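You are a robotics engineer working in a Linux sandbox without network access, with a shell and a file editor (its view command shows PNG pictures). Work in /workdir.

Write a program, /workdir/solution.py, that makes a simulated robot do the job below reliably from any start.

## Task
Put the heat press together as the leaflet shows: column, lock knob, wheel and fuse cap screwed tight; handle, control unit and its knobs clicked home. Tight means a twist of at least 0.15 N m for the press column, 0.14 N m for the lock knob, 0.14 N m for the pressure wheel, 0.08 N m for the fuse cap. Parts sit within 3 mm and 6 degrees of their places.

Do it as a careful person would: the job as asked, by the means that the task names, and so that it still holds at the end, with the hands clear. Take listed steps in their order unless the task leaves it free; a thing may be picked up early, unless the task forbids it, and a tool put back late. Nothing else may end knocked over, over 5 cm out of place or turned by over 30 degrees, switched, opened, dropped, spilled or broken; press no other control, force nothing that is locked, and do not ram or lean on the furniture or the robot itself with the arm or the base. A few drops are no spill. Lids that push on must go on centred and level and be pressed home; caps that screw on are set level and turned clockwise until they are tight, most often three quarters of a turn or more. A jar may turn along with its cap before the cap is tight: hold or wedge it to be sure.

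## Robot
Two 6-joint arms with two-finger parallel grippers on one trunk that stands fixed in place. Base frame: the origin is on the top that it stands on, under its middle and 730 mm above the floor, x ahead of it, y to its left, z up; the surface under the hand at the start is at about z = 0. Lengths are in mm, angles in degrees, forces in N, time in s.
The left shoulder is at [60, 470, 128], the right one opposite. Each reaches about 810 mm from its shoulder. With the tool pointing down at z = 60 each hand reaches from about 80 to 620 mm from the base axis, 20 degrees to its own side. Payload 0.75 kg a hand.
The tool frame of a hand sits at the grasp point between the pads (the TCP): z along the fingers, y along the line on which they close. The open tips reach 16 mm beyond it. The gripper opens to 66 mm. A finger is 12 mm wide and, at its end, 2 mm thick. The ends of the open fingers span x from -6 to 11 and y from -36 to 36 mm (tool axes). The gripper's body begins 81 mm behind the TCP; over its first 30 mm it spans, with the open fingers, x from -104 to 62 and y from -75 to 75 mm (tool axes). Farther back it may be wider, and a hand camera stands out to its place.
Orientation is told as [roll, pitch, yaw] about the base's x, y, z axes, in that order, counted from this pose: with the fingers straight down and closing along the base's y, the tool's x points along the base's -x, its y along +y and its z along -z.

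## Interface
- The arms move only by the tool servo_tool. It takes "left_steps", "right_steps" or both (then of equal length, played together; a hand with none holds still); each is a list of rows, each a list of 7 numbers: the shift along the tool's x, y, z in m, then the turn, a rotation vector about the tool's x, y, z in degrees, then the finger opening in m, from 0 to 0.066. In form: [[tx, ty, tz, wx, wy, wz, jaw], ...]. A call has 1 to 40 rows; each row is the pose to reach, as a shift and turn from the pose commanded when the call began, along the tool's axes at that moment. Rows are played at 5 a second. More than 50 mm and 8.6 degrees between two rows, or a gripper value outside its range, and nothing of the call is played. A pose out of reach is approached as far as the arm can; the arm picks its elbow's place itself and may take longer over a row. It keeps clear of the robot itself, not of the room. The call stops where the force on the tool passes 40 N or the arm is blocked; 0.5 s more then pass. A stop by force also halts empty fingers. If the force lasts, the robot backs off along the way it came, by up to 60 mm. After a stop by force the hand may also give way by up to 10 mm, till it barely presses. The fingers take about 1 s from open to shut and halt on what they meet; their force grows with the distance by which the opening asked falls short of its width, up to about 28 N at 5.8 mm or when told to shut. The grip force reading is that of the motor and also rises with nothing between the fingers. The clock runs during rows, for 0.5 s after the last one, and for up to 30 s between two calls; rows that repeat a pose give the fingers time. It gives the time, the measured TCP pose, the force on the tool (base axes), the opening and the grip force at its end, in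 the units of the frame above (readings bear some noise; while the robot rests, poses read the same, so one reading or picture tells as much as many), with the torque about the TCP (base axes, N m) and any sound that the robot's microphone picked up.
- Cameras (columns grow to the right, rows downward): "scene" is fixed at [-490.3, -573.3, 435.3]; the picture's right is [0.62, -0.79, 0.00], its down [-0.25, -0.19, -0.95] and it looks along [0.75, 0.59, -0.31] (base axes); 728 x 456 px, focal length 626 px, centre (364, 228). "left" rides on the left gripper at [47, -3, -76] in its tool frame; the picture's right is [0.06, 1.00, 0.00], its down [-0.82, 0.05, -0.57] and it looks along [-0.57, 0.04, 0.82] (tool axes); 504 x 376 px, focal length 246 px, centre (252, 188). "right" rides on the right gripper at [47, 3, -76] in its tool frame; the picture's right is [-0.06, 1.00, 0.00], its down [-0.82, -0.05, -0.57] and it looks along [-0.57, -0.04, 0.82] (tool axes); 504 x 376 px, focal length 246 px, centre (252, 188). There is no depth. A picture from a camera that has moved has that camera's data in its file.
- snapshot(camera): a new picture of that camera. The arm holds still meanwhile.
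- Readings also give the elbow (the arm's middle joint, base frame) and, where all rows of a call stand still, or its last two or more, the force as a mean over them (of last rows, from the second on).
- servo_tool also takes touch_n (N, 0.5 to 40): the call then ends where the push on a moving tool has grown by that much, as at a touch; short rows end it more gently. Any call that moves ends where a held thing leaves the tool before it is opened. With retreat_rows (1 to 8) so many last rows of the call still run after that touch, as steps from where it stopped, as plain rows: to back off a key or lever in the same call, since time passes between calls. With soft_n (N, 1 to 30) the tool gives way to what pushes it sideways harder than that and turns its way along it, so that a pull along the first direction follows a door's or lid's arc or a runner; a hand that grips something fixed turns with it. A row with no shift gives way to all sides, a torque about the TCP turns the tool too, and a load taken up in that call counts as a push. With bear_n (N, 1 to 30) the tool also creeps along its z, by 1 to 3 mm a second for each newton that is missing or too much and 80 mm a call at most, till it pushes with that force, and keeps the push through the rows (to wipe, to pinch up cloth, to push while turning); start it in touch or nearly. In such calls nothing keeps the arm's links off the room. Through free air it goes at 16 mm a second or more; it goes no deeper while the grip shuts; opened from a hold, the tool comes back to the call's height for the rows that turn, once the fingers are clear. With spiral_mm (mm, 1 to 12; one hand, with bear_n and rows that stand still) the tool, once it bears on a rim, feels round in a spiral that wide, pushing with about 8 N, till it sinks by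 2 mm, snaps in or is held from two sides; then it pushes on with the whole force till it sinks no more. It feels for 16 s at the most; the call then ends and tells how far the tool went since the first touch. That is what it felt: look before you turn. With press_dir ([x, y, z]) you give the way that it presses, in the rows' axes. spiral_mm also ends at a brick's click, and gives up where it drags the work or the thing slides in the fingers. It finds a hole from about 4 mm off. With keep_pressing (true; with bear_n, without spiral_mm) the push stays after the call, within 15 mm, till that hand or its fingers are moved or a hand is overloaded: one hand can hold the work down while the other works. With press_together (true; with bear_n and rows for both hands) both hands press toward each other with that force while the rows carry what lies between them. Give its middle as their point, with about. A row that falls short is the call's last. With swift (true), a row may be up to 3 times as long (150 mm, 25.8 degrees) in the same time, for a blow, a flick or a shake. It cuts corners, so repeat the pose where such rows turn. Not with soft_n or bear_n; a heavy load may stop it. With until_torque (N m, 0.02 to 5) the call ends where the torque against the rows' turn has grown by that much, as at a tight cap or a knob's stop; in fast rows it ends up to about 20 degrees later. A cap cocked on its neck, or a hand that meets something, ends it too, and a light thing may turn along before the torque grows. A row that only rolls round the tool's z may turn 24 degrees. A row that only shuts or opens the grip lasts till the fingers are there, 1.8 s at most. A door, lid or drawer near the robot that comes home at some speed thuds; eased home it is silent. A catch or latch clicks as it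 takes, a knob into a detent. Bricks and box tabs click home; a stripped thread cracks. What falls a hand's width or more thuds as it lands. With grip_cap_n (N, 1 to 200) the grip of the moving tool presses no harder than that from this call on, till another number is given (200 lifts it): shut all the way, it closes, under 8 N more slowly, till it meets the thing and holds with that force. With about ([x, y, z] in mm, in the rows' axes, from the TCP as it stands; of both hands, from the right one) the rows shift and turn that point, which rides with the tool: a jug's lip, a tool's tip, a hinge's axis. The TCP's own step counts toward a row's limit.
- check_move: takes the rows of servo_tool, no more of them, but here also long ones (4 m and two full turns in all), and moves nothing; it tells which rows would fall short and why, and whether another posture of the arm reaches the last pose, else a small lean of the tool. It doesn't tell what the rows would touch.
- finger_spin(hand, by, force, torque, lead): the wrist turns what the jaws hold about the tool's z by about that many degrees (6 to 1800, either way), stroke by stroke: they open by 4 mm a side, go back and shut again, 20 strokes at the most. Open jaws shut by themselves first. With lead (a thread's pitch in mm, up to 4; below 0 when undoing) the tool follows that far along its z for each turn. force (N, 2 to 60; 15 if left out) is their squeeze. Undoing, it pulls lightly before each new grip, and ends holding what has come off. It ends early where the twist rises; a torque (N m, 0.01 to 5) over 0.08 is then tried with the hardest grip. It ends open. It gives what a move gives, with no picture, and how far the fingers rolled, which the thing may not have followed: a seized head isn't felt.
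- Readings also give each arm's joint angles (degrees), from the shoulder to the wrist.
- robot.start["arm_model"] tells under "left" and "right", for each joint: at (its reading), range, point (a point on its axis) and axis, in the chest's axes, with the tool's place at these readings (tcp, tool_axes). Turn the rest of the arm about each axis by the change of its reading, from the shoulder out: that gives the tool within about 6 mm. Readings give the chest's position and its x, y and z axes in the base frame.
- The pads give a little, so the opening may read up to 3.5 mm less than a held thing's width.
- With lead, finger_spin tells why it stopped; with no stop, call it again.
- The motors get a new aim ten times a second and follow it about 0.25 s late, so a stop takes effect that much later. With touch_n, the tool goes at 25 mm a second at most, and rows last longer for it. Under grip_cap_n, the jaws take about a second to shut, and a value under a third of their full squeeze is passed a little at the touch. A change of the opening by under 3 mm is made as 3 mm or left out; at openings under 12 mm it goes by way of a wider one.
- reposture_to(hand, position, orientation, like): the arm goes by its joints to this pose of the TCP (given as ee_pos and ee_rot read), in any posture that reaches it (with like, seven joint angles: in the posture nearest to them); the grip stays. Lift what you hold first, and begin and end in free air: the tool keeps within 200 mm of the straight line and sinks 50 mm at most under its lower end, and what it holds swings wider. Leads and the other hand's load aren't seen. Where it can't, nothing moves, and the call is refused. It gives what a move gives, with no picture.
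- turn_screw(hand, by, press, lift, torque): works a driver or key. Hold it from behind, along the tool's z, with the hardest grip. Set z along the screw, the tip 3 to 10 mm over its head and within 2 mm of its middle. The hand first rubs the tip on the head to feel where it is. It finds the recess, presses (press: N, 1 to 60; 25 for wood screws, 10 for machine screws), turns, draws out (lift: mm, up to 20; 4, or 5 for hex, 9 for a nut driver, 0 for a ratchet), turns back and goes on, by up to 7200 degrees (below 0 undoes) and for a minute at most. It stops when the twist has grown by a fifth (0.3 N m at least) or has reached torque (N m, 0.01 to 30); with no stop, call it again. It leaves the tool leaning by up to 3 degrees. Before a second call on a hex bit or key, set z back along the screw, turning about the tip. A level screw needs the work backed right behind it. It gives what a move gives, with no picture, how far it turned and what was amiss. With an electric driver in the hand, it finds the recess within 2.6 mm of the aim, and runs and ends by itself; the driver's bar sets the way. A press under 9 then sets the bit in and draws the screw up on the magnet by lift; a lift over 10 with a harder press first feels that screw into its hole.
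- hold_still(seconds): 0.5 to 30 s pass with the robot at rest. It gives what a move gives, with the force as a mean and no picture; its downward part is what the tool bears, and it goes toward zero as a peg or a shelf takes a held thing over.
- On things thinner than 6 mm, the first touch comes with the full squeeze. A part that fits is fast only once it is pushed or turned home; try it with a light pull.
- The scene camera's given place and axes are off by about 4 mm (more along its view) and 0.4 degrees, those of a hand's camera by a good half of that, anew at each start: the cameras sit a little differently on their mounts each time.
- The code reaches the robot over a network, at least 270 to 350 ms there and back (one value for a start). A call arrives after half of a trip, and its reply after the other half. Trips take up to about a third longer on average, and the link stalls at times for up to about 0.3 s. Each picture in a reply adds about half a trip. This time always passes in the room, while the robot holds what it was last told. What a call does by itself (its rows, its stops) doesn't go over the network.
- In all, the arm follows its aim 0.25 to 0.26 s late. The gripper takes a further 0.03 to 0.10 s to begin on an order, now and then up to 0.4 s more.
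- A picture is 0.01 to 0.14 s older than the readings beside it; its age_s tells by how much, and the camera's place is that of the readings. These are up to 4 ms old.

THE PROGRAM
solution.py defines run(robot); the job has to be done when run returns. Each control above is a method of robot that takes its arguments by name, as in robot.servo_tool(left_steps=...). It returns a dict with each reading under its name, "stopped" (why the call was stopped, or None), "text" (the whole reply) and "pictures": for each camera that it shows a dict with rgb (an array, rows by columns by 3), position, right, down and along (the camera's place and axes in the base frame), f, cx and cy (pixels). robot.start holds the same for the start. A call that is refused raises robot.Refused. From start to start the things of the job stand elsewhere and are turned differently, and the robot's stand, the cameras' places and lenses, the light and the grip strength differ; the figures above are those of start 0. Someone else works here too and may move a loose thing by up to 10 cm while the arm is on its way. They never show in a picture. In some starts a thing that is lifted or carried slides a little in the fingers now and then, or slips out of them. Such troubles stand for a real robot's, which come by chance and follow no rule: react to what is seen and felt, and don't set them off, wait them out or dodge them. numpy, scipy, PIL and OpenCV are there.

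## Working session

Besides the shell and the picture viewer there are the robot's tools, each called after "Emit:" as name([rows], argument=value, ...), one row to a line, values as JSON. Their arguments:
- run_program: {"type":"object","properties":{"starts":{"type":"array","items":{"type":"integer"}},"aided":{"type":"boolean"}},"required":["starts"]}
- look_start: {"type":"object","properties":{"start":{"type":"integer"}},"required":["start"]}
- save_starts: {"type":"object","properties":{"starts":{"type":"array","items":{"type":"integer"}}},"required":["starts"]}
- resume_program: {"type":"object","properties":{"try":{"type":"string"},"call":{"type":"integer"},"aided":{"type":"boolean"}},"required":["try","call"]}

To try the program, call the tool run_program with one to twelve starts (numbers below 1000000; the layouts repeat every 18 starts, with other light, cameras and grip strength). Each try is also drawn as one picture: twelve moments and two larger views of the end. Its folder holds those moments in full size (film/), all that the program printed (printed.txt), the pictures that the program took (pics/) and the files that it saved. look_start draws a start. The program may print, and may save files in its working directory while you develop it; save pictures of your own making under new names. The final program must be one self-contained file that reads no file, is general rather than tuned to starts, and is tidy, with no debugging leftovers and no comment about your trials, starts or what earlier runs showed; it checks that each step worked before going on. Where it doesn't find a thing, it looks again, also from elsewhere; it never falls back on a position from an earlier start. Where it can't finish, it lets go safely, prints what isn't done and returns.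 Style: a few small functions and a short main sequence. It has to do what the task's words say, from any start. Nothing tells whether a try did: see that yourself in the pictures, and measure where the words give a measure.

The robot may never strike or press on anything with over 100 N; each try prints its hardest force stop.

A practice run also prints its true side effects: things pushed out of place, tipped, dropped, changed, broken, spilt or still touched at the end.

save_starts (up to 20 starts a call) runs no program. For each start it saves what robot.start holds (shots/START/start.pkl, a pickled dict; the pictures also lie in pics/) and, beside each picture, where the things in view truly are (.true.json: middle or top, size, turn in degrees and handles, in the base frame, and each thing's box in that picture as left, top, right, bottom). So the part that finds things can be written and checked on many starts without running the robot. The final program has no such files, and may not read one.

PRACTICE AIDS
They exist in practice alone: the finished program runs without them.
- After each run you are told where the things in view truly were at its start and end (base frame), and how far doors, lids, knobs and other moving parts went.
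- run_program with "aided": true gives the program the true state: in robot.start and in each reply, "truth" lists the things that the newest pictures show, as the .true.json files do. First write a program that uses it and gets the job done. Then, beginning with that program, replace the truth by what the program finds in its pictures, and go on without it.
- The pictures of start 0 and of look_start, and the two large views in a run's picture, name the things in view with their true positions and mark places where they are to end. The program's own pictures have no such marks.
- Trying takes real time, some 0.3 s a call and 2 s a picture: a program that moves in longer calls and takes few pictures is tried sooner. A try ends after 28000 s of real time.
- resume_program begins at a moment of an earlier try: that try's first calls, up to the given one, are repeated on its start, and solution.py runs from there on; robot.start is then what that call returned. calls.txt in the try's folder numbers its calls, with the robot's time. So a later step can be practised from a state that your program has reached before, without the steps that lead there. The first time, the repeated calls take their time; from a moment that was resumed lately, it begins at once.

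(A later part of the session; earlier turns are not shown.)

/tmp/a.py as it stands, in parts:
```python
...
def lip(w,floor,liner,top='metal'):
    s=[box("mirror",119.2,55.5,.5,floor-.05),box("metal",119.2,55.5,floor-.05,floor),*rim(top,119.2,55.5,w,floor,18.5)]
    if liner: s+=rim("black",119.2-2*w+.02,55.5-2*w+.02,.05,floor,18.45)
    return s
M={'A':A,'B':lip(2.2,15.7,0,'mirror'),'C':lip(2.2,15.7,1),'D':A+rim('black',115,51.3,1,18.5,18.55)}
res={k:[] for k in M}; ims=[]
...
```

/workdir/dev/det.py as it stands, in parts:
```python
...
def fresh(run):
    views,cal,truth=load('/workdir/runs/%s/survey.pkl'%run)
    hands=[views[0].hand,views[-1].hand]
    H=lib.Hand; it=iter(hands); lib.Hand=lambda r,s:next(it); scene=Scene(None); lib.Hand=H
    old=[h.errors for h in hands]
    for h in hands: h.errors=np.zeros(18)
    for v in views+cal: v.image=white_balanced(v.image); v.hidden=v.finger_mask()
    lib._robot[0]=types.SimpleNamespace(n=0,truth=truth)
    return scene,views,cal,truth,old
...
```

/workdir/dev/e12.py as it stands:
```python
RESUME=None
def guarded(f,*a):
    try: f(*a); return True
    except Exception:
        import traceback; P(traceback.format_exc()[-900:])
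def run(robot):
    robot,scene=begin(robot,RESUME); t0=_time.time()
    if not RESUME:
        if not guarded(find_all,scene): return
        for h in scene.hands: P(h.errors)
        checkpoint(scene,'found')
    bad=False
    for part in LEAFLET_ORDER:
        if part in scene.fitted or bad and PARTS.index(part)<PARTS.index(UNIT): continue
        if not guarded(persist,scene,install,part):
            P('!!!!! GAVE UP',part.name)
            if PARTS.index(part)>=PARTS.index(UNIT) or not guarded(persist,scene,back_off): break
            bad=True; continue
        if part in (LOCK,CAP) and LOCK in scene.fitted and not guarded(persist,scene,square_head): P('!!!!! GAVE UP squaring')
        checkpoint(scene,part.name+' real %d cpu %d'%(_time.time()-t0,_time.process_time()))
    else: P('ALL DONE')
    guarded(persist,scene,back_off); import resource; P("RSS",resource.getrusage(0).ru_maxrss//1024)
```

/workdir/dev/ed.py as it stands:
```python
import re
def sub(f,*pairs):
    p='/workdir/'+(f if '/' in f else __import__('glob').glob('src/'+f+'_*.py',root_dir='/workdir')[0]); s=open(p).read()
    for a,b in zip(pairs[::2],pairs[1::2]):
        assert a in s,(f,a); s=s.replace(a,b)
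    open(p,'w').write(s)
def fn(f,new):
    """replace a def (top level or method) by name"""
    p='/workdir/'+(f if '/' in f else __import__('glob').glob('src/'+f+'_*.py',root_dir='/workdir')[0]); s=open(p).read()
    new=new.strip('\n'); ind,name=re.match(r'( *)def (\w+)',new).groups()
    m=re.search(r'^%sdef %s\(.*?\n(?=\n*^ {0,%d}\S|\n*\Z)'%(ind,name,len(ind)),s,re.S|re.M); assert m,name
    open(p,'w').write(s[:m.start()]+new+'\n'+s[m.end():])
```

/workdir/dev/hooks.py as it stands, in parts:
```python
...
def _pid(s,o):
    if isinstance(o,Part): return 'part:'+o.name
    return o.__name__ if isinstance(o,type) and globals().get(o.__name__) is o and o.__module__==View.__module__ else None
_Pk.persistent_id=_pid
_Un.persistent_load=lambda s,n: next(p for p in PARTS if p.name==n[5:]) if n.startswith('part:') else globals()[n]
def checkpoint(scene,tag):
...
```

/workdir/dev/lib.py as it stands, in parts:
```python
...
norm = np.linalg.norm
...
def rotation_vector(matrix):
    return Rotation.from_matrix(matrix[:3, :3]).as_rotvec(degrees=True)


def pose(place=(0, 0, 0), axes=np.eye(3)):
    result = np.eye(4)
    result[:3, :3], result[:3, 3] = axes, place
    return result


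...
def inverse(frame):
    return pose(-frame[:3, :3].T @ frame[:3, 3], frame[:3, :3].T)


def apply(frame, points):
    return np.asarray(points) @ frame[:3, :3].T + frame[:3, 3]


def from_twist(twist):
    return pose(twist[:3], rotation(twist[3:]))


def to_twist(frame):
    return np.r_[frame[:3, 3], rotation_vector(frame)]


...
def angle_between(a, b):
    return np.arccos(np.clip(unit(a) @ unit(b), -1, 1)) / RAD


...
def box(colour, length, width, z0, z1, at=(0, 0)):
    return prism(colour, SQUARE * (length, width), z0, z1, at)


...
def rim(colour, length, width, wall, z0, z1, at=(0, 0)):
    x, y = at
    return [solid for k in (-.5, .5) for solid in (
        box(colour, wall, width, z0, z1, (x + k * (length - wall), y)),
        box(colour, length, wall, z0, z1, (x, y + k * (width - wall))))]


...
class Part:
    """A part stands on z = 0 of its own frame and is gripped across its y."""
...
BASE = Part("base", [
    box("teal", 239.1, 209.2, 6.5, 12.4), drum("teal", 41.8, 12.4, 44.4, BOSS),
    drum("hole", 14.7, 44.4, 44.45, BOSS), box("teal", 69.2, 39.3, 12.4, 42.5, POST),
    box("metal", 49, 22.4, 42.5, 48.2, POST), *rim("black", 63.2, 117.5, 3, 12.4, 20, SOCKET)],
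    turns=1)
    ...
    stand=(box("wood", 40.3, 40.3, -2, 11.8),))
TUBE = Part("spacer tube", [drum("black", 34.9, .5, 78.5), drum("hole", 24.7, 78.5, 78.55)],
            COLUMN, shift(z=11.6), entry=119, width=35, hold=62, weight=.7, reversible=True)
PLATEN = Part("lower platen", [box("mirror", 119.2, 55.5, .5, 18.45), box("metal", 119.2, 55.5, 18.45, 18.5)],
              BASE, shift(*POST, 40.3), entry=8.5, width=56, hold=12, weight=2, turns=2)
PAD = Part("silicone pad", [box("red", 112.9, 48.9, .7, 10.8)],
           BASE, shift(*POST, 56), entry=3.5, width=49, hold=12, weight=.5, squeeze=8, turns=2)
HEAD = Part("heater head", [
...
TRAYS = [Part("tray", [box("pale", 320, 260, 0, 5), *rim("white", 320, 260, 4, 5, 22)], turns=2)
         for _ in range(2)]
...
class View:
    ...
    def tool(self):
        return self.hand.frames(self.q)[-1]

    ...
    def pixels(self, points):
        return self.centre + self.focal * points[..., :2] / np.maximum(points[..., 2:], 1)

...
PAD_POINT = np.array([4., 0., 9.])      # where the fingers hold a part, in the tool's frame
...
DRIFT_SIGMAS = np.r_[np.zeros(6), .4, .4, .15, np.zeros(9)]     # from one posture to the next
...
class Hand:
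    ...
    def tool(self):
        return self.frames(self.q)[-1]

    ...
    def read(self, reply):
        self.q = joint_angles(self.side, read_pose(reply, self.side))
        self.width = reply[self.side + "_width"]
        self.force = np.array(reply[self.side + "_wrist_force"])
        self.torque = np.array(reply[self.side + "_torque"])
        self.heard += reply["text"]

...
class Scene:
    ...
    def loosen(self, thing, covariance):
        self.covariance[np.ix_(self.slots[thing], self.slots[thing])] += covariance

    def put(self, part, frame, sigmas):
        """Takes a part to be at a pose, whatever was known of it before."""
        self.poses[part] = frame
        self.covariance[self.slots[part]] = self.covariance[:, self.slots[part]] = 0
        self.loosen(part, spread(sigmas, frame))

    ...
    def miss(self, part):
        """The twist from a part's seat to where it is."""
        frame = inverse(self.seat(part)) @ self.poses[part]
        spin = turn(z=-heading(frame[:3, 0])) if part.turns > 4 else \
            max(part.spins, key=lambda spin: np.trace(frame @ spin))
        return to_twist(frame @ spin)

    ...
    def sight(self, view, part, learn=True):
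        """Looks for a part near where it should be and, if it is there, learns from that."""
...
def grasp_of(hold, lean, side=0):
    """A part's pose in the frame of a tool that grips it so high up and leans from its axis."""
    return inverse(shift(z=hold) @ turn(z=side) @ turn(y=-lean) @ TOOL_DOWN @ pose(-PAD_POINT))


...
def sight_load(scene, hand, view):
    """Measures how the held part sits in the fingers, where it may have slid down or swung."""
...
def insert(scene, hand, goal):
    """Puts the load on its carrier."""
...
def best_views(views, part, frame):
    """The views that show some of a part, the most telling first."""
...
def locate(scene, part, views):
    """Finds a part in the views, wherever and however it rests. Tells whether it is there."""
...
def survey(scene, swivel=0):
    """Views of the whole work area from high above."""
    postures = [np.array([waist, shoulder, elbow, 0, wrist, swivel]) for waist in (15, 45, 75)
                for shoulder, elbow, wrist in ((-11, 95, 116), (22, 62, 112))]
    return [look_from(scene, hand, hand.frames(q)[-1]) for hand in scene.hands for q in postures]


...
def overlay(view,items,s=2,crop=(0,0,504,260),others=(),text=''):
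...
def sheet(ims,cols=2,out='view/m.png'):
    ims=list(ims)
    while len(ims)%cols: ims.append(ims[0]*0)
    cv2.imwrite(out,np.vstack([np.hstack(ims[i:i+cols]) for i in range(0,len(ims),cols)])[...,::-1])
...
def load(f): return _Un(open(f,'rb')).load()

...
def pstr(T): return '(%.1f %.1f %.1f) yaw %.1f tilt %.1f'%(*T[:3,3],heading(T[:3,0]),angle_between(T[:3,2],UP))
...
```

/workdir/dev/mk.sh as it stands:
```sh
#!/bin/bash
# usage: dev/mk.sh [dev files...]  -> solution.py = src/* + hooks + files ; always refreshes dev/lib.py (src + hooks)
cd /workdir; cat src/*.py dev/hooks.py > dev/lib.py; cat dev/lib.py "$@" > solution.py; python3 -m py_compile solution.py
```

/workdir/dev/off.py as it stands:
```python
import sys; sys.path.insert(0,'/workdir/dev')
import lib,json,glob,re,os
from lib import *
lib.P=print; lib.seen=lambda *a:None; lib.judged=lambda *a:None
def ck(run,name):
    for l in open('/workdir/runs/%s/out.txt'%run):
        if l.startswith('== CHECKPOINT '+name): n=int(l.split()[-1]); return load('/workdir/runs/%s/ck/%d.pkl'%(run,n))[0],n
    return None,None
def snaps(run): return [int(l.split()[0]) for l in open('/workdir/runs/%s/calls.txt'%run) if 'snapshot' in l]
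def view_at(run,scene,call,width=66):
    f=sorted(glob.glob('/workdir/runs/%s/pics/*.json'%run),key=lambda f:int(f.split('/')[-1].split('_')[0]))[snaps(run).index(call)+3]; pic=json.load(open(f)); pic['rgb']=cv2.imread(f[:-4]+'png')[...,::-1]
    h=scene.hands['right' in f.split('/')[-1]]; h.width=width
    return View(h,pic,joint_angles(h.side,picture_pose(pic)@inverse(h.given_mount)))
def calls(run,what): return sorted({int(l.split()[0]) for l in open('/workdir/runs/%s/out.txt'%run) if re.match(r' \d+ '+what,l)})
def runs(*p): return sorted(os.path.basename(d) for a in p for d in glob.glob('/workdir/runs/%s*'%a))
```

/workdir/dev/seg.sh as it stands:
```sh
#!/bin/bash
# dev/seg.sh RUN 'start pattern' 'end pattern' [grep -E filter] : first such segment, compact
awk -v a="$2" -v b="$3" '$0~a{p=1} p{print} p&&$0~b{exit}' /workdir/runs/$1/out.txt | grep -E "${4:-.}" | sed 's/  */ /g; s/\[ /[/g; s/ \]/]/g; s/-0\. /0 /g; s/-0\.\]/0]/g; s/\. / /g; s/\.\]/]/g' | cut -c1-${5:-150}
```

View /workdir/view/m.png

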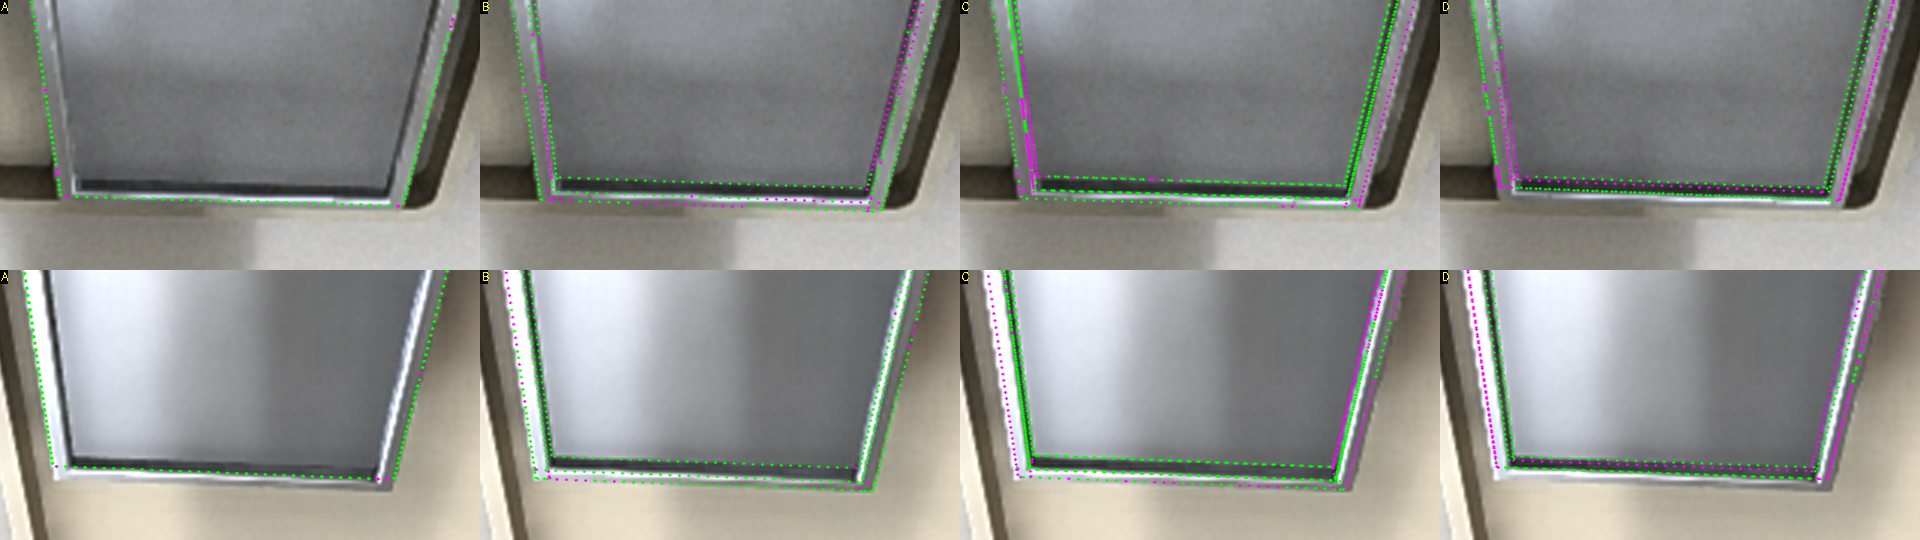

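```bash
cd /workdir && python3 - <<'E'
s=open('/tmp/a.py').read()
s=s.replace("M={'A':A,'B':lip(2.2,15.7,0,'mirror'),'C':lip(2.2,15.7,1),'D':A+rim('black',115,51.3,1,18.5,18.55)}",
"""def E(L,W,w,top,col='metal',fl=15.7): return [box("mirror",119.2,55.5,.5,fl-.05),box("metal",L,W,fl-.05,fl),*rim(col,119.2,55.5,w,fl,18.5),*rim("black",L,W,.05,fl,top)]
M={'E':E(113.6,49.9,1.7,17.7),'F':E(113.6,49.9,1.7,17.7,'mirror'),'G':E(113.2,49.5,1.7,18,'metal',16),'H':lip(2.8,16,1)}""")
open('/tmp/a.py','w').write(s)
E
python3 /tmp/a.py
```

```text
03210 | E   0.3 -0.1 q0.70 | F   0.1  0.0 q0.67 | G   0.4  0.1 q0.70 | H   1.1 -0.2 q0.83
03219 | E   0.9  0.2 q0.44 | F  -1.4  1.7 q0.72 | G   0.1  0.3 q0.78 | H   1.0  0.2 q0.91
03220 | E   0.4  0.3 q0.70 | F  -0.3  0.1 q0.67 | G  -0.3  0.0 q0.67 | H   1.1 -0.2 q0.85
03232 | E  -0.0  0.6 q0.68 | F  -0.7  0.5 q0.67 | G   0.4  0.8 q0.68 | H   0.5  0.4 q0.82
03235 | E  -0.9  0.0 q0.69 | F  -0.8 -0.0 q0.69 | G  -0.7  0.2 q0.77 | H   0.6  0.1 q0.83
0324 | E   2.7  2.0 q0.65 | F   2.6  1.9 q0.68 | G   2.8  1.6 q0.55 | H   0.2 -0.1 q0.84
03418 | E  -0.7 -0.1 q0.67 | F   0.8  0.6 q0.59 | G  -0.2  0.1 q0.68 | H   0.6 -0.1 q0.84
03419 | E   1.0  0.2 q0.42 | F   2.1  0.6 q0.44 | G   0.2  0.3 q0.73 | H   1.0  0.2 q0.91
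03425 | E  -0.8 -0.4 q0.68 | F   0.5  0.6 q0.62 | G  -0.6 -0.1 q0.68 | H   0.4 -0.5 q0.84
03426 | E  -0.1  0.2 q0.68 | F   3.2  1.6 q0.57 | G   0.2  0.6 q0.67 | H   0.7  0.0 q0.84
03435 | E   0.4  0.2 q0.71 | F   1.9  0.9 q0.62 | G  -0.3  0.1 q0.76 | H   0.8  0.1 q0.83
E [0.57 0.54 0.65 0.77 0.64] [1.51 0.26 0.11 0.1  0.1 ]
F [1.51 0.74 0.74 0.74 0.63] [1.85 0.07 0.07 0.1  0.07]
G [0.55 0.55 0.72 0.81 0.7 ] [1.34 0.26 0.1  0.1  0.06]
H [0.71 0.88 0.84 0.82 0.85] [0.38 0.08 0.09 0.04 0.03]
```

View /workdir/view/m.png

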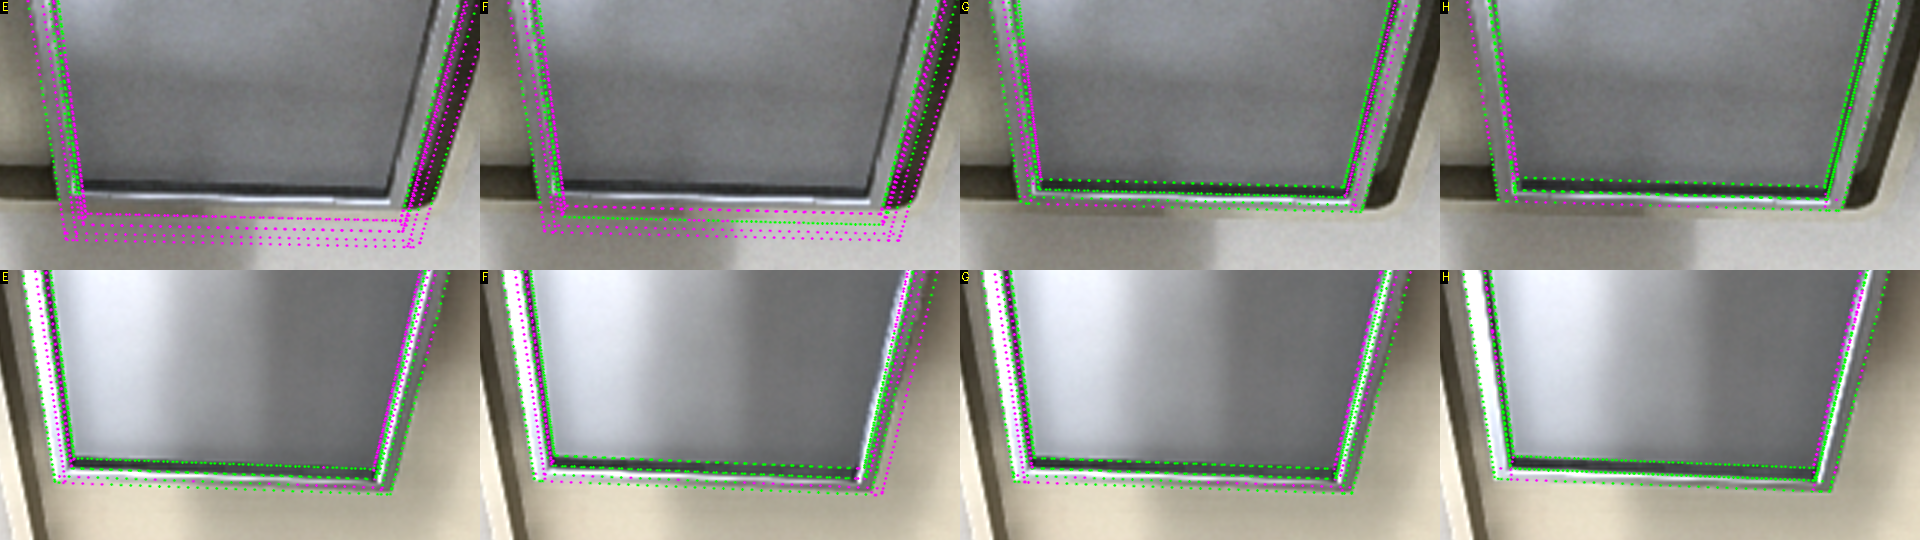

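```bash
cd /workdir && python3 - <<'E'
import sys; sys.path.insert(0,'dev')
from ed import *
sub('c','''PLATEN = Part("lower platen", [box("mirror", 119.2, 55.5, .5, 18.45), box("metal", 119.2, 55.5, 18.45, 18.5)],
              BASE,''','''PLATEN = Part("lower platen", [
    box("mirror", 119.2, 55.5, .5, 15.85), box("metal", 119.2, 55.5, 15.85, 15.9),
    *rim("metal", 119.2, 55.5, 2.6, 15.9, 18.5), *rim("black", 114.02, 50.32, .05, 15.9, 18.45)],
    BASE,''')
E
dev/mk.sh dev/e12.py; cat > /tmp/a.py <<'E'
import sys; sys.path.insert(0,'/workdir/dev')
from off import *
for run in runs('034','032'):
    sc,n=ck(run,'found'); vs,_,tr=load('runs/%s/survey.pkl'%run)
    for v in vs: v.hand=sc.hands[v.hand.side=='right']
    old=sc.poses.pop(PLATEN); q=[]; lib.judged=lambda p,s=None,f=None,qq=None: s and q.append((round(float(s*qq),2),round(float(qq),2)))
    ok=locate(sc,PLATEN,vs); line='%s survey %s %s'%(run[:3]+run[9:],ok and (sc.poses[PLATEN]-old)[:3,3].round(1),sorted(q)[::-1][:2])
    sc,n=ck(run,'lower platen')
    if sc:
        cs=[c for c in calls(run,'see lower platen') if c<=n][-2:]
        sc.put(PLATEN,sc.poses[PLATEN],(1,1,1.5,1,1,1))
        for c in cs:
            v=view_at(run,sc,c); sc.loosen(v.hand,np.diag(DRIFT_SIGMAS**2)); sc.sight(v,BASE); r=sc.sight(v,PLATEN); line+=' seated q%.2f'%r.quality
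        line+=' %s'%sc.miss(PLATEN).round(1)
    print(line)
    if run[:3]=='034':
        o=[]
        for c in calls(run,'load lower platen')[:4]:
            sc=load('runs/%s/ck/%d.pkl'%(run,c-1))[0]; v=view_at(run,sc,c,56); h=v.hand
            if o: h.grasp=g
            g0=h.grasp; lib.seen=lambda s,v,p,gu,r,w='': o.append('q%.2f %s'%(r.quality,to_twist(inverse(gu)@r.pose).round(1)))
            sight_load(sc,h,v); g=h.grasp
        lib.seen=lambda *a:None
        print('    ',*o)
E
python3 /tmp/a.py | sed 's/  */ /g'
```

```text
03210 survey [ 0.5 0.8 -4.8] [(0.53, 0.82), (0.16, 0.66)] seated q0.78 seated q0.75 [ 0.1 -0.9 -0.9 1.4 -0.6 0.7]
03219 survey [ 0. 1.2 -5.1] [(0.59, 0.86), (0.13, 0.39)] seated q0.82 seated q0.91 [ 0.6 -0.7 0.7 -1.5 0.3 0. ]
03220 survey [ 0.4 0.5 -4.3] [(0.55, 0.82), (0.19, 0.68)] seated q0.73 seated q0.93 [-0.6 0.6 1. 1.5 -0.9 0.4]
03232 survey [ 0.4 0.8 -4.5] [(0.52, 0.82), (0.19, 0.7)] seated q0.89 seated q0.88 [-0.2 -0.9 0.9 -1.9 -0.1 0.3]
03235 survey [ 0.7 0.9 -4.8] [(0.51, 0.75), (0.2, 0.74)] seated q0.85 seated q0.90 [-0.6 -0. 0.7 1. 0.1 -0.1]
0324 survey [-0.2 0.9 -5.1] [(0.42, 0.64), (0.16, 0.41)]
03418 survey [ 0.3 1.5 -5. ] [(0.57, 0.86), (0.08, 0.26)] seated q0.86 seated q0.91 [-0.6 0.5 0.6 1.5 0.3 0.6]
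 q0.86 [ 0.8 0.1 0.4 0.6 -0.1 -0.1] q0.89 [-0. 0.2 0.1 -0.4 0.6 0.2] q0.92 [ 0. -0. 0. -0.1 0. -0. ] q0.93 [ 0.1 -0. 0. -0.1 -0.4 -0. ]
03419 survey [ 0. 1.7 -5. ] [(0.57, 0.85), (0.14, 0.46)] seated q0.83 seated q0.92 [ 0.7 -0.1 0.9 -1.5 0.3 0.2]
 q0.93 [ 0.2 -0.4 0.9 -0.5 0.5 0.5] q0.90 [-0.2 -0. 0. 0.4 -0. -0.1] q0.89 [-0. -0.1 0.1 -0.5 -0.3 -0. ] q0.91 [-0.1 -0. 0. -0. -0.2 -0. ]
03421 survey [-0.1 -0. -0.1] [(0.54, 0.82), (0.13, 0.4)]
 
03423 survey [ 0.4 0.8 -4.8] [(0.56, 0.84), (0.17, 0.66)]
 
03425 survey [ 0.5 0.9 -5.5] [(0.53, 0.8), (0.2, 0.69)]
 q0.70 [ 1.3 -0.1 0.9 0.5 -0.6 0.3] q0.75 [ 0.1 0.1 -0.1 0. 0.9 0.1] q0.89 [-1.2 -0.2 0. -1. 7.9 -0.6] q0.90 [ 0.2 -0. 0. -0.2 0.1 -0. ]
03426 survey [ 0.4 3.2 -4.7] [(0.52, 0.75), (0.12, 0.41)] seated q0.51 seated q0.77 [ 0.4 -0.8 3.1 -1.4 -1.9 0.4]
 SLID 0.0 0.582089552238806
 SLID 0.0 0.6234741784037559
 SLID 0.0 0.608574091332712
 q0.58 [ 0.9 0.4 -0.8 -0.5 -3.3 -1.2] q0.64 [-0.2 -1.1 0.5 1.5 0.6 1.9] q0.62 [-0.1 0. 0. 0.1 -0. 0.1] q0.61 [ 0.2 -0. 0.2 -0.2 -1.6 -0.1]
03429 survey [ 0.1 0.1 -0. ] [(0.5, 0.73), (0.17, 0.68)]
 
03435 survey [ 0.5 0.9 -4.7] [(0.5, 0.75), (0.17, 0.63)] seated q0.77 seated q0.89 [-0.7 -0. 0.6 1.1 0.1 0. ]
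 q0.81 [ 0.6 -0.3 1.1 0.6 -0.4 -0.1] q0.85 [-0.4 0.2 0.3 0.1 0.4 0.3] q0.86 [-0.3 -0. 0.1 0. -0.2 -0. ] q0.87 [ 0. -0. 0.2 -0.2 -1.4 0.1]
```

```bash
cd /workdir && cat > /tmp/b.py <<'E'
import sys; sys.path.insert(0,'/workdir/dev')
from off import *
run='034_start26'
sc,n=ck(run,'found'); vs,_,tr=load('runs/%s/survey.pkl'%run)
for v in vs: v.hand=sc.hands[v.hand.side=='right']
old=sc.poses.pop(PLATEN); ims=[]
lib.seen=lambda s,v,p,g,r,w='': print(pstr(g),'->',pstr(r.pose),r.quality)
locate(sc,PLATEN,vs); print(pstr(old),pstr(sc.poses[PLATEN]))
def crop(v,T,s=4,w=60):
    u=v.pixels(apply(inverse(v.camera)@T,PLATEN.top/2)); x,y=int(np.clip(u[0],w,504-w)),int(np.clip(u[1],w,376-w))
    return overlay(v,[(PLATEN.shape,T)],s,(x-w,y-w,x+w,y+w)),overlay(v,[],s,(x-w,y-w,x+w,y+w))
ims+=crop(best_views(vs,PLATEN,old)[0],sc.poses[PLATEN])
sc,n=ck(run,'lower platen'); sc.put(PLATEN,sc.poses[PLATEN],(1,1,1.5,1,1,1))
for c in [c for c in calls(run,'see lower platen') if c<=n][-2:]:
    v=view_at(run,sc,c); sc.loosen(v.hand,np.diag(DRIFT_SIGMAS**2)); sc.sight(v,BASE); r=sc.sight(v,PLATEN); ims+=crop(v,r.pose,2.4,100)
c=calls(run,'load lower platen')[0]; sc=load('runs/%s/ck/%d.pkl'%(run,c-1))[0]; v=view_at(run,sc,c,56); sight_load(sc,v.hand,v); ims+=crop(v,v.tool@v.hand.grasp,2,120)
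sheet([cv2.resize(i,(480,480)) for i in ims],4)
E
python3 /tmp/b.py
```

```text
(234.0 442.0 0.0) yaw 90.0 tilt 0.0 -> (233.6 440.2 12.6) yaw 90.0 tilt 0.3 0.6766169154228856
(234.3 443.9 0.2) yaw 90.0 tilt 0.1 -> (233.6 443.9 1.5) yaw 89.9 tilt 0.2 0.8421052631578947
(233.8 443.9 0.3) yaw 89.9 tilt 0.1 -> (233.3 441.7 3.8) yaw 90.1 tilt 0.3 0.6256684491978609
(233.5 440.3 5.2) yaw 89.9 tilt 0.0 (234.0 443.5 0.5) yaw 90.1 tilt 0.2
(349.8 74.1 -0.1) yaw -95.4 tilt 0.1 -> (350.1 74.1 -0.2) yaw -95.5 tilt 0.2 0.9342465753424658
(309.0 118.6 40.4) yaw -95.1 tilt 0.0 -> (308.7 117.8 45.3) yaw -94.8 tilt 2.7 0.5102739726027398
(349.9 74.5 -0.1) yaw -95.5 tilt 0.1 -> (349.8 74.4 -0.1) yaw -95.5 tilt 0.1 0.9834983498349835
(308.9 118.0 43.8) yaw -94.8 tilt 2.6 -> (308.3 118.7 41.9) yaw -95.2 tilt 2.2 0.7747625508819539
   SLID 0.0 0.582089552238806
(232.8 440.3 34.3) yaw -90.4 tilt 1.0 -> (233.1 439.3 33.5) yaw -91.6 tilt 3.3 0.582089552238806
```

View /workdir/view/m.png

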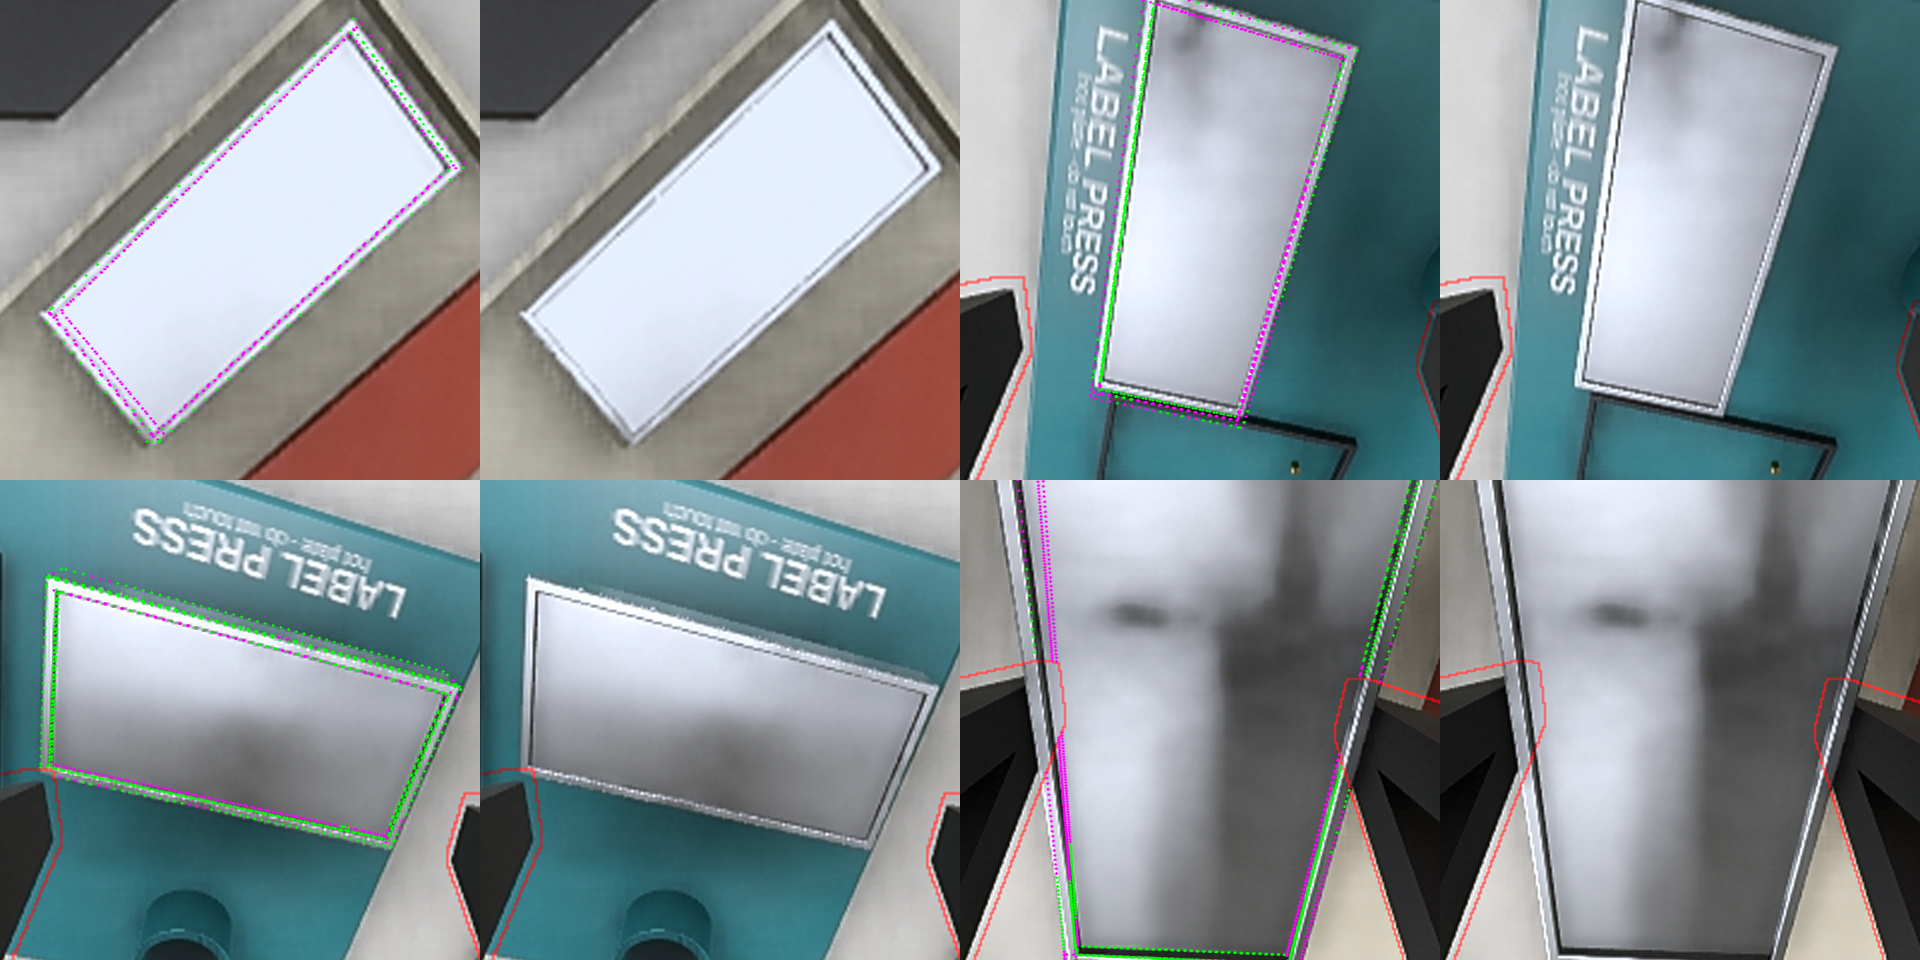

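```bash
cd /workdir && python3 - <<'E'
import sys; sys.path.insert(0,'dev')
from ed import *
sub('dev/hooks.py',"if isinstance(o,Part): return 'part:'+o.name","if isinstance(o,Part): return 'part:'+o.name+'2'*(o is TRAYS[1])",
"_Un.persistent_load=lambda s,n: next(","_Un.persistent_load=lambda s,n: TRAYS[1] if n=='part:tray2' else next(")
E
dev/mk.sh dev/e12.py; cat > /tmp/a.py <<'E'
import sys; sys.path.insert(0,'/workdir/dev')
from off import *
A=[box("mirror", 119.2, 55.5, .5, 18.45), box("metal", 119.2, 55.5, 18.45, 18.5)]
H=PLATEN.shape
M={'A':A,'I':H[:6]+[box('black',.05,50.3,15.9,18.45,(x,0)) for x in (-56.97,56.97)],'J':A+[box('black',2,50,18.5,18.55,(x,0)) for x in (-55.3,55.3)]}
lib.P=lambda *a:None
R={k:[] for k in M}
for run in runs('034','032'):
    sc,n=ck(run,'spacer tube')
    if sc is None: continue
    cs=[c for c in calls(run,'see lower platen') if c>n][:3]; ld=calls(run,'load lower platen')
    if len(cs)<3 or not ld or cs[2]>ld[0]: continue
    S=snaps(run); c0=S[S.index(cs[0])-1]
    for k,shape in M.items():
        PLATEN.shape=shape; sc,n=ck(run,'spacer tube')
        sc.put(PLATEN,sc.poses[PLATEN],(2,2,.5,.5,.5,2)); o=[]; q=[]
        for c in (c0,*cs):
            v=view_at(run,sc,c)
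            if c!=cs[2]: sc.loosen(v.hand,np.diag(DRIFT_SIGMAS**2))
            g=inverse(v.tool)@sc.poses[PLATEN]; r=sc.sight(v,PLATEN); o.append((inverse(v.tool)@sc.poses[PLATEN]-g)[:3,3]); q.append(r.quality)
        h=v.hand; ideal=min((grasp_of(12,0)@s for s in PLATEN.spins),key=lambda G:norm(rotation_vector(inverse(G)@inverse(v.tool)@sc.poses[PLATEN])))
        miss=to_twist(inverse(v.tool@pose(PAD_POINT))@sc.poses[PLATEN]@inverse(ideal)@pose(PAD_POINT))
        g0=h.grasp=pose(PAD_POINT)@from_twist(miss*(1,0,1,0,1,0))@pose(-PAD_POINT)@ideal; h.load=PLATEN; del sc.poses[PLATEN]
        lib.seen=lambda s,v,p,gu,r,w='': q.append(r.quality)
        for c in ld[:2]: sight_load(sc,h,view_at(run,sc,c,56))
        lib.seen=lambda *a:None
        row=[*(o[2]+o[3])[[0,2]],*(h.grasp-g0)[[0,2],3],angle_between(h.grasp[:3,2],g0[:3,2]),min(q)]
        sc,n=ck(run,'lower platen'); z=[0,0,1]
        if sc:
            sc.put(PLATEN,sc.poses[PLATEN],(1,1,1.5,1,1,1)); q=[]
            for c in [c for c in calls(run,'see lower platen') if c<=n][-2:]:
                v=view_at(run,sc,c); sc.loosen(v.hand,np.diag(DRIFT_SIGMAS**2)); sc.sight(v,BASE); q.append(sc.sight(v,PLATEN).quality)
            m=sc.miss(PLATEN); z=[m[2],norm(m[3:]),min(q)]
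        R[k].append(row+z)
for k in M: print(k,'closeX closeZ handX handZ handTilt minq seatZ seatTilt q\n',np.mean(R[k],0),'\n',np.min(R[k],0),'\n',np.max(R[k],0))
E
python3 /tmp/a.py
```

```text
A closeX closeZ handX handZ handTilt minq seatZ seatTilt q
 [ 0.54  0.2  -0.52  1.39  2.    0.77  0.41  0.87  0.89] 
 [-0.05 -0.43 -1.78 -0.5   0.29  0.65 -1.88  0.    0.75] 
 [1.81 0.92 0.37 3.44 6.23 0.89 1.2  2.49 1.  ]
I closeX closeZ handX handZ handTilt minq seatZ seatTilt q
 [0.18 0.36 0.17 0.02 0.58 0.8  0.48 1.08 0.81] 
 [-0.1   0.14 -0.33 -0.15  0.08  0.69 -0.5   0.    0.49] 
 [0.41 0.64 0.42 0.19 1.18 0.89 1.01 2.05 1.  ]
J closeX closeZ handX handZ handTilt minq seatZ seatTilt q
 [-0.34 -0.27  0.11 -0.19  0.66  0.72  0.51  0.88  0.8 ] 
 [-0.94 -0.83 -0.48 -0.39  0.24  0.64 -1.85  0.    0.66] 
 [ 0.46  0.22  0.49 -0.07  1.18  0.78  1.14  2.51  1.  ]
```

```bash
cd /workdir && python3 - <<'E'
import sys; sys.path.insert(0,'dev')
from ed import *
sub('c','''*rim("metal", 119.2, 55.5, 2.6, 15.9, 18.5), *rim("black", 114.02, 50.32, .05, 15.9, 18.45)],''','''*rim("metal", 119.2, 55.5, 2.6, 15.9, 18.5),
    *(box("black", .05, 50.3, 15.9, 18.45, (x, 0)) for x in (-56.97, 56.97))],''')
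E
for r in 21 29; do dev/seg.sh 034_start$r '##### fuse (l|r)' 'CHECKPOINT' . 130; done
```

```text
##### fuse right cost 32 lean 20 True
 282 see fuse q0.93 n53 d[0.4 -0.3 -1.7 0 -0.1 0] err [-1.7 -9.7 0.2] tilt 0/0.0
 settle 0.8 0.4
 287 see fuse q0.93 n55 d[0.5 0 -1.2 0 0 0] err [-1.6 -9.8 0.1] tilt 0/0.0
 at grasp [0.59 0.36 -0.14 -0.43 0.56 0.21]
 width 4.9
 290 load fuse q0.71 n23 d[0.3 -0.1 0 0 -0.6 0] err [-1.6 -9.3 0.4] tilt 1/0.7
 292 load fuse q0.75 n23 d[-0.1 -0.3 0 -0.1 0.1 0] err [0.4 -9.9 -0.1] tilt 1/0.4
 292 see base q0.69 n189 d[0.4 0.1 -0.1 0 0 -0.2] err [0.9 -9.6 -0.4] tilt 0/0.2
 292 see control unit q0.95 n239 d[-0.3 0 0 0.5 -0.3 0.1] err [0 -9.2 -0.3] tilt 0/0.5
 settle 0.5 0.6 0.7 0.4 0.3
 dipped to 1.4/-0.5 [-0.13 0.32 1.39]
 peck 0 stuck at 0.7 [0.43 1.22 25.18] [5.1 8 13.9]
 press left lean 0
 307 see control unit q0.92 n288 d[0.2 0 0.1 -0.1 0.2 -0.1] err [0.1 -9.1 -0.3] tilt 0/0.3
 settle 1.6 0.3
 push 4 [6.4 -9.1 13.7] [-0.5 -1.19 -0.41]
 push 8 [2.3 -5.5 13.4] [-3.61 -2.35 -2.82]
 settle 1.0 0.9 0.6
 push 4 [1.7 0.4 6.3] [-0.09 0.2 -2.8]
 push 8 [3.3 -2.8 9.4] [0.3 0.99 -4.59]
 settle 0.7 0.7 0.8 1.0 0.3
 push 4 [3.1 -3 6.9] [0.5 0.49 -1.87]
 push 8 [3.6 -2.2 10.1] [1.09 2.18 -4.95]
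 settle 4.5 2.6 2.1 1.6 1.3 1.3 1.2 1.0
 push 4 [0.9 0.7 5.6] [0.8 0.99 -2.47]
 push 8 [0.6 1.3 6.5] [1.31 3.18 -7.3]
 home True False -1.4704487938520003
== CHECKPOINT fuse real 808 cpu 103 call 354
##### fuse right cost 59 lean 30 True
 346 see fuse q0.93 n58 d[-0.3 0.5 -0.7 0 0 0] err [-9 -0.6 -0.1] tilt 0/0.0
 settle 1.4 0.3
 351 see fuse q0.95 n99 d[0.1 -0.1 -0.2 0 0 0.1] err [-9 -0.7 -0.1] tilt 0/0.0
 at grasp [-0.21 -1.01 -1.29 -0.09 0.1 0.02]
 width 4.8
 354 load fuse q0.87 n30 d[-0.4 0.1 0 0.1 0.6 0] err [-8.9 -1.1 0.7] tilt 1/0.7
 356 load fuse q0.77 n30 d[0 0 0 0 0 0] err [-7.4 -1.1 0] tilt 1/0.3
 356 see base q0.98 n51 d[0.1 -0.8 -0.3 -0.1 0 0] err [-7.9 -1.1 -0.4] tilt 0/0.1
 356 see control unit q0.88 n170 d[0 0 0.3 0 -0.1 0] err [-8 -1.7 -0.8] tilt 0/0.0
 dipped to 1.4/-0.5 [-0.57 0.44 1.37]
 peck 0 stuck at 1.7 [-0.33 0.28 26.18] [11.9 17.4 2.7]
 press left lean 10
 367 see control unit q0.90 n149 d[0.4 -0.1 0.3 0 0 0.1] err [-8 -1.6 -0.8] tilt 0/0.0
 settle 1.4 1.2 1.4 0.8 0.6 0.9 0.7 0.3
 push 4 [0.7 0 9] [-1.17 0.63 -0.3]
 push 8 [0.4 -0.6 10.8] [-5.14 0.31 -1.96]
 push 4 [2.5 -0.8 6.1] [-1.56 1.38 -3.61]
 push 4 [4.5 -2 6.3] [0.04 1.43 -2.35]
 push 8 [5.6 -2.7 10.6] [-0.73 3.81 -5.67]
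 settle 3.2 3.0 2.8 2.4 1.9 1.7 1.6 1.7
 push 4 [2 -2.1 3.1] [-0.91 2.87 -5.78]
 settle 6.4 5.3 5.3 5.2 5.1 5.2 5.3 5.3
 push 4 [0.6 2.8 6.9] [-0.09 0.21 0]
 push 8 [12.3 -12.8 17.9] [-0.29 0.51 -0.2]
 push 12 [-1 5.3 10.8] [-1.34 4.23 -5.91]
 home True False -6.172079337985
== CHECKPOINT fuse real 880 cpu 102 call 425
```

```bash
cd /workdir && dev/seg.sh 034_start26 '##### fuse (l|r)' 'TROUBLE' . 130 | head -60
```

```text
##### fuse right cost 16 lean 10 True
 919 see fuse q0.87 n78 d[-0.1 -0.1 -0.4 0 0 0] err [0.3 -3.4 0.2] tilt 0/0.0
 923 see fuse q0.95 n76 d[0.2 0 -0.5 0 0 0] err [0.4 -3.4 0.2] tilt 0/0.1
 at grasp [0.82 0.41 0.52 -0.28 0.59 0.29]
 width 4.9
 926 load fuse q0.59 n16 d[0.6 0.2 0 0.1 -1.2 0] err [1 -3.2 -0.2] tilt 1/1.0
 928 load fuse q0.65 n16 d[0 -0.2 0 -0.1 0 0] err [1 -3.8 0.4] tilt 2/0.3
 928 see base q0.73 n174 d[0.7 0.2 0 0 0.1 -0.1] err [1.7 -3.4 -0.5] tilt 0/0.1
 928 see control unit q0.92 n326 d[-0.2 0.4 0.5 0.2 -0.1 0] err [1 -3.8 -0.5] tilt 0/0.2
 settle 0.9 1.1 0.4 0.2
 dipped to 1.3/-0.5 [0.4 0.42 1.31]
 peck 0 stuck at -0.6 [0.39 1.08 23.9] [6 7.7 15.8]
 press right lean 10
 940 see control unit q0.92 n323 d[-0.1 -0.1 0.3 0.1 0 0] err [1 -3.8 -0.4] tilt 0/0.2
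 settle 1.4 0.9 0.6 0.7 0.5
 push 4 [2 1.9 10] [0.33 -1.7 -0.27]
 push 8 [5.8 6.1 15.1] [0.95 -3.2 -1.95]
 push 4 [0.8 3.8 10.5] [-0.18 -0.6 -0.18]
 push 8 [4.6 6.9 18.1] [-0.97 -1.61 -0.38]
 push 12 [-4.7 -5.2 13.2] [-2.15 -1.92 -0.71]
 push 4 [0.9 2.9 10.3] [-0.18 -0.9 -0.38]
 push 8 [7.8 14 18.1] [-0.98 -1.61 -0.5]
 push 12 [-0.6 2.3 14.4] [-1.48 -1.21 -0.49]
 push 16 [5.3 10.1 20.8] [-2.08 -1.42 -0.91]
 push 20 [8.9 14.7 25.3] [-2.38 -1.31 -1]
 push 24 [5.1 12 26.5] [-2.68 -1.01 -1.1]
 settle 2.0 0.8 0.5
 push 4 [7.3 12.4 16.6] [-0.49 -0.71 -0.2]
 push 8 [8.2 13.1 16.3] [-0.58 -0.7 -0.18]
 push 12 [9.5 15.7 19.3] [-0.59 -0.8 -0.18]
 push 16 [2.2 4 16.7] [-0.68 -0.79 -0.26]
 push 20 [1.8 6.2 19.3] [-0.79 -0.79 -0.36]
 push 24 [12.8 21.4 29] [-0.89 -0.79 -0.46]
 [988 servo_tool t=2218.6] stopped in row 4 (right hand): the force on the tool passed its limit at 40 N (the readings are from af
 push 28 [1.5 2 0.4] [-3.85 -1.52 -0.49]
 settle 1.2 0.3
 push 4 [0.7 1.8 10.5] [-0.18 -1 -0.28]
 push 8 [7.5 11.4 18.8] [-0.48 -1.1 -0.27]
 push 12 [-1.4 -0.9 13.1] [-1.07 -1.1 -0.58]
 push 16 [5.6 8.6 20] [-1.17 -1.2 -0.68]
 push 20 [-0.8 0.2 17.3] [-1.18 -1.2 -0.77]
 push 24 [8.1 15 26.4] [-1.28 -1.2 -0.87]
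 [1005 servo_tool t=2247.6] stopped in row 3 (right hand): the force on the tool passed its limit at 40 N (the readings are from a
 push 28 [-0.9 -1 -0.8] [-1.85 -1.82 0.81]
 settle 1.1 1.1 0.6
 push 4 [9.6 14.6 15] [-0.01 0 0]
 push 8 [-1.9 -1.7 10.1] [-0.78 -0.99 -0.27]
 push 12 [-3.7 -4.4 11.5] [-0.68 -1.1 -0.38]
 push 16 [7.2 11.5 22.5] [-0.68 -1.1 -0.38]
 push 20 [7 11.2 24] [-0.78 -1.1 -0.58]
 push 24 [8.3 14.4 25.9] [-0.78 -1.2 -0.68]
 [1019 servo_tool t=2272.4] stopped in row 4 (right hand): the force on the tool passed its limit at 40 N (the readings are from a
 push 28 [1.6 3.5 1.1] [-1.17 -1.52 0.8]
 settle 0.6 0.6
 push 4 [1 1.7 6.3] [0 0.01 0.01]
 push 8 [-1.9 -1.8 9.9] [-0.77 -1.2 -0.18]
 push 12 [-2.9 -3.8 11.4] [-0.77 -1.21 -0.18]
 push 16 [0.3 1.2 15.2] [-0.78 -1.3 -0.28]
 push 20 [-1.1 -0.5 17.3] [-0.78 -1.4 -0.38]
 [1030 servo_tool t=2291.7] stopped in row 4 (right hand): the force on the tool passed its limit at 40 N (the readings are from a
```

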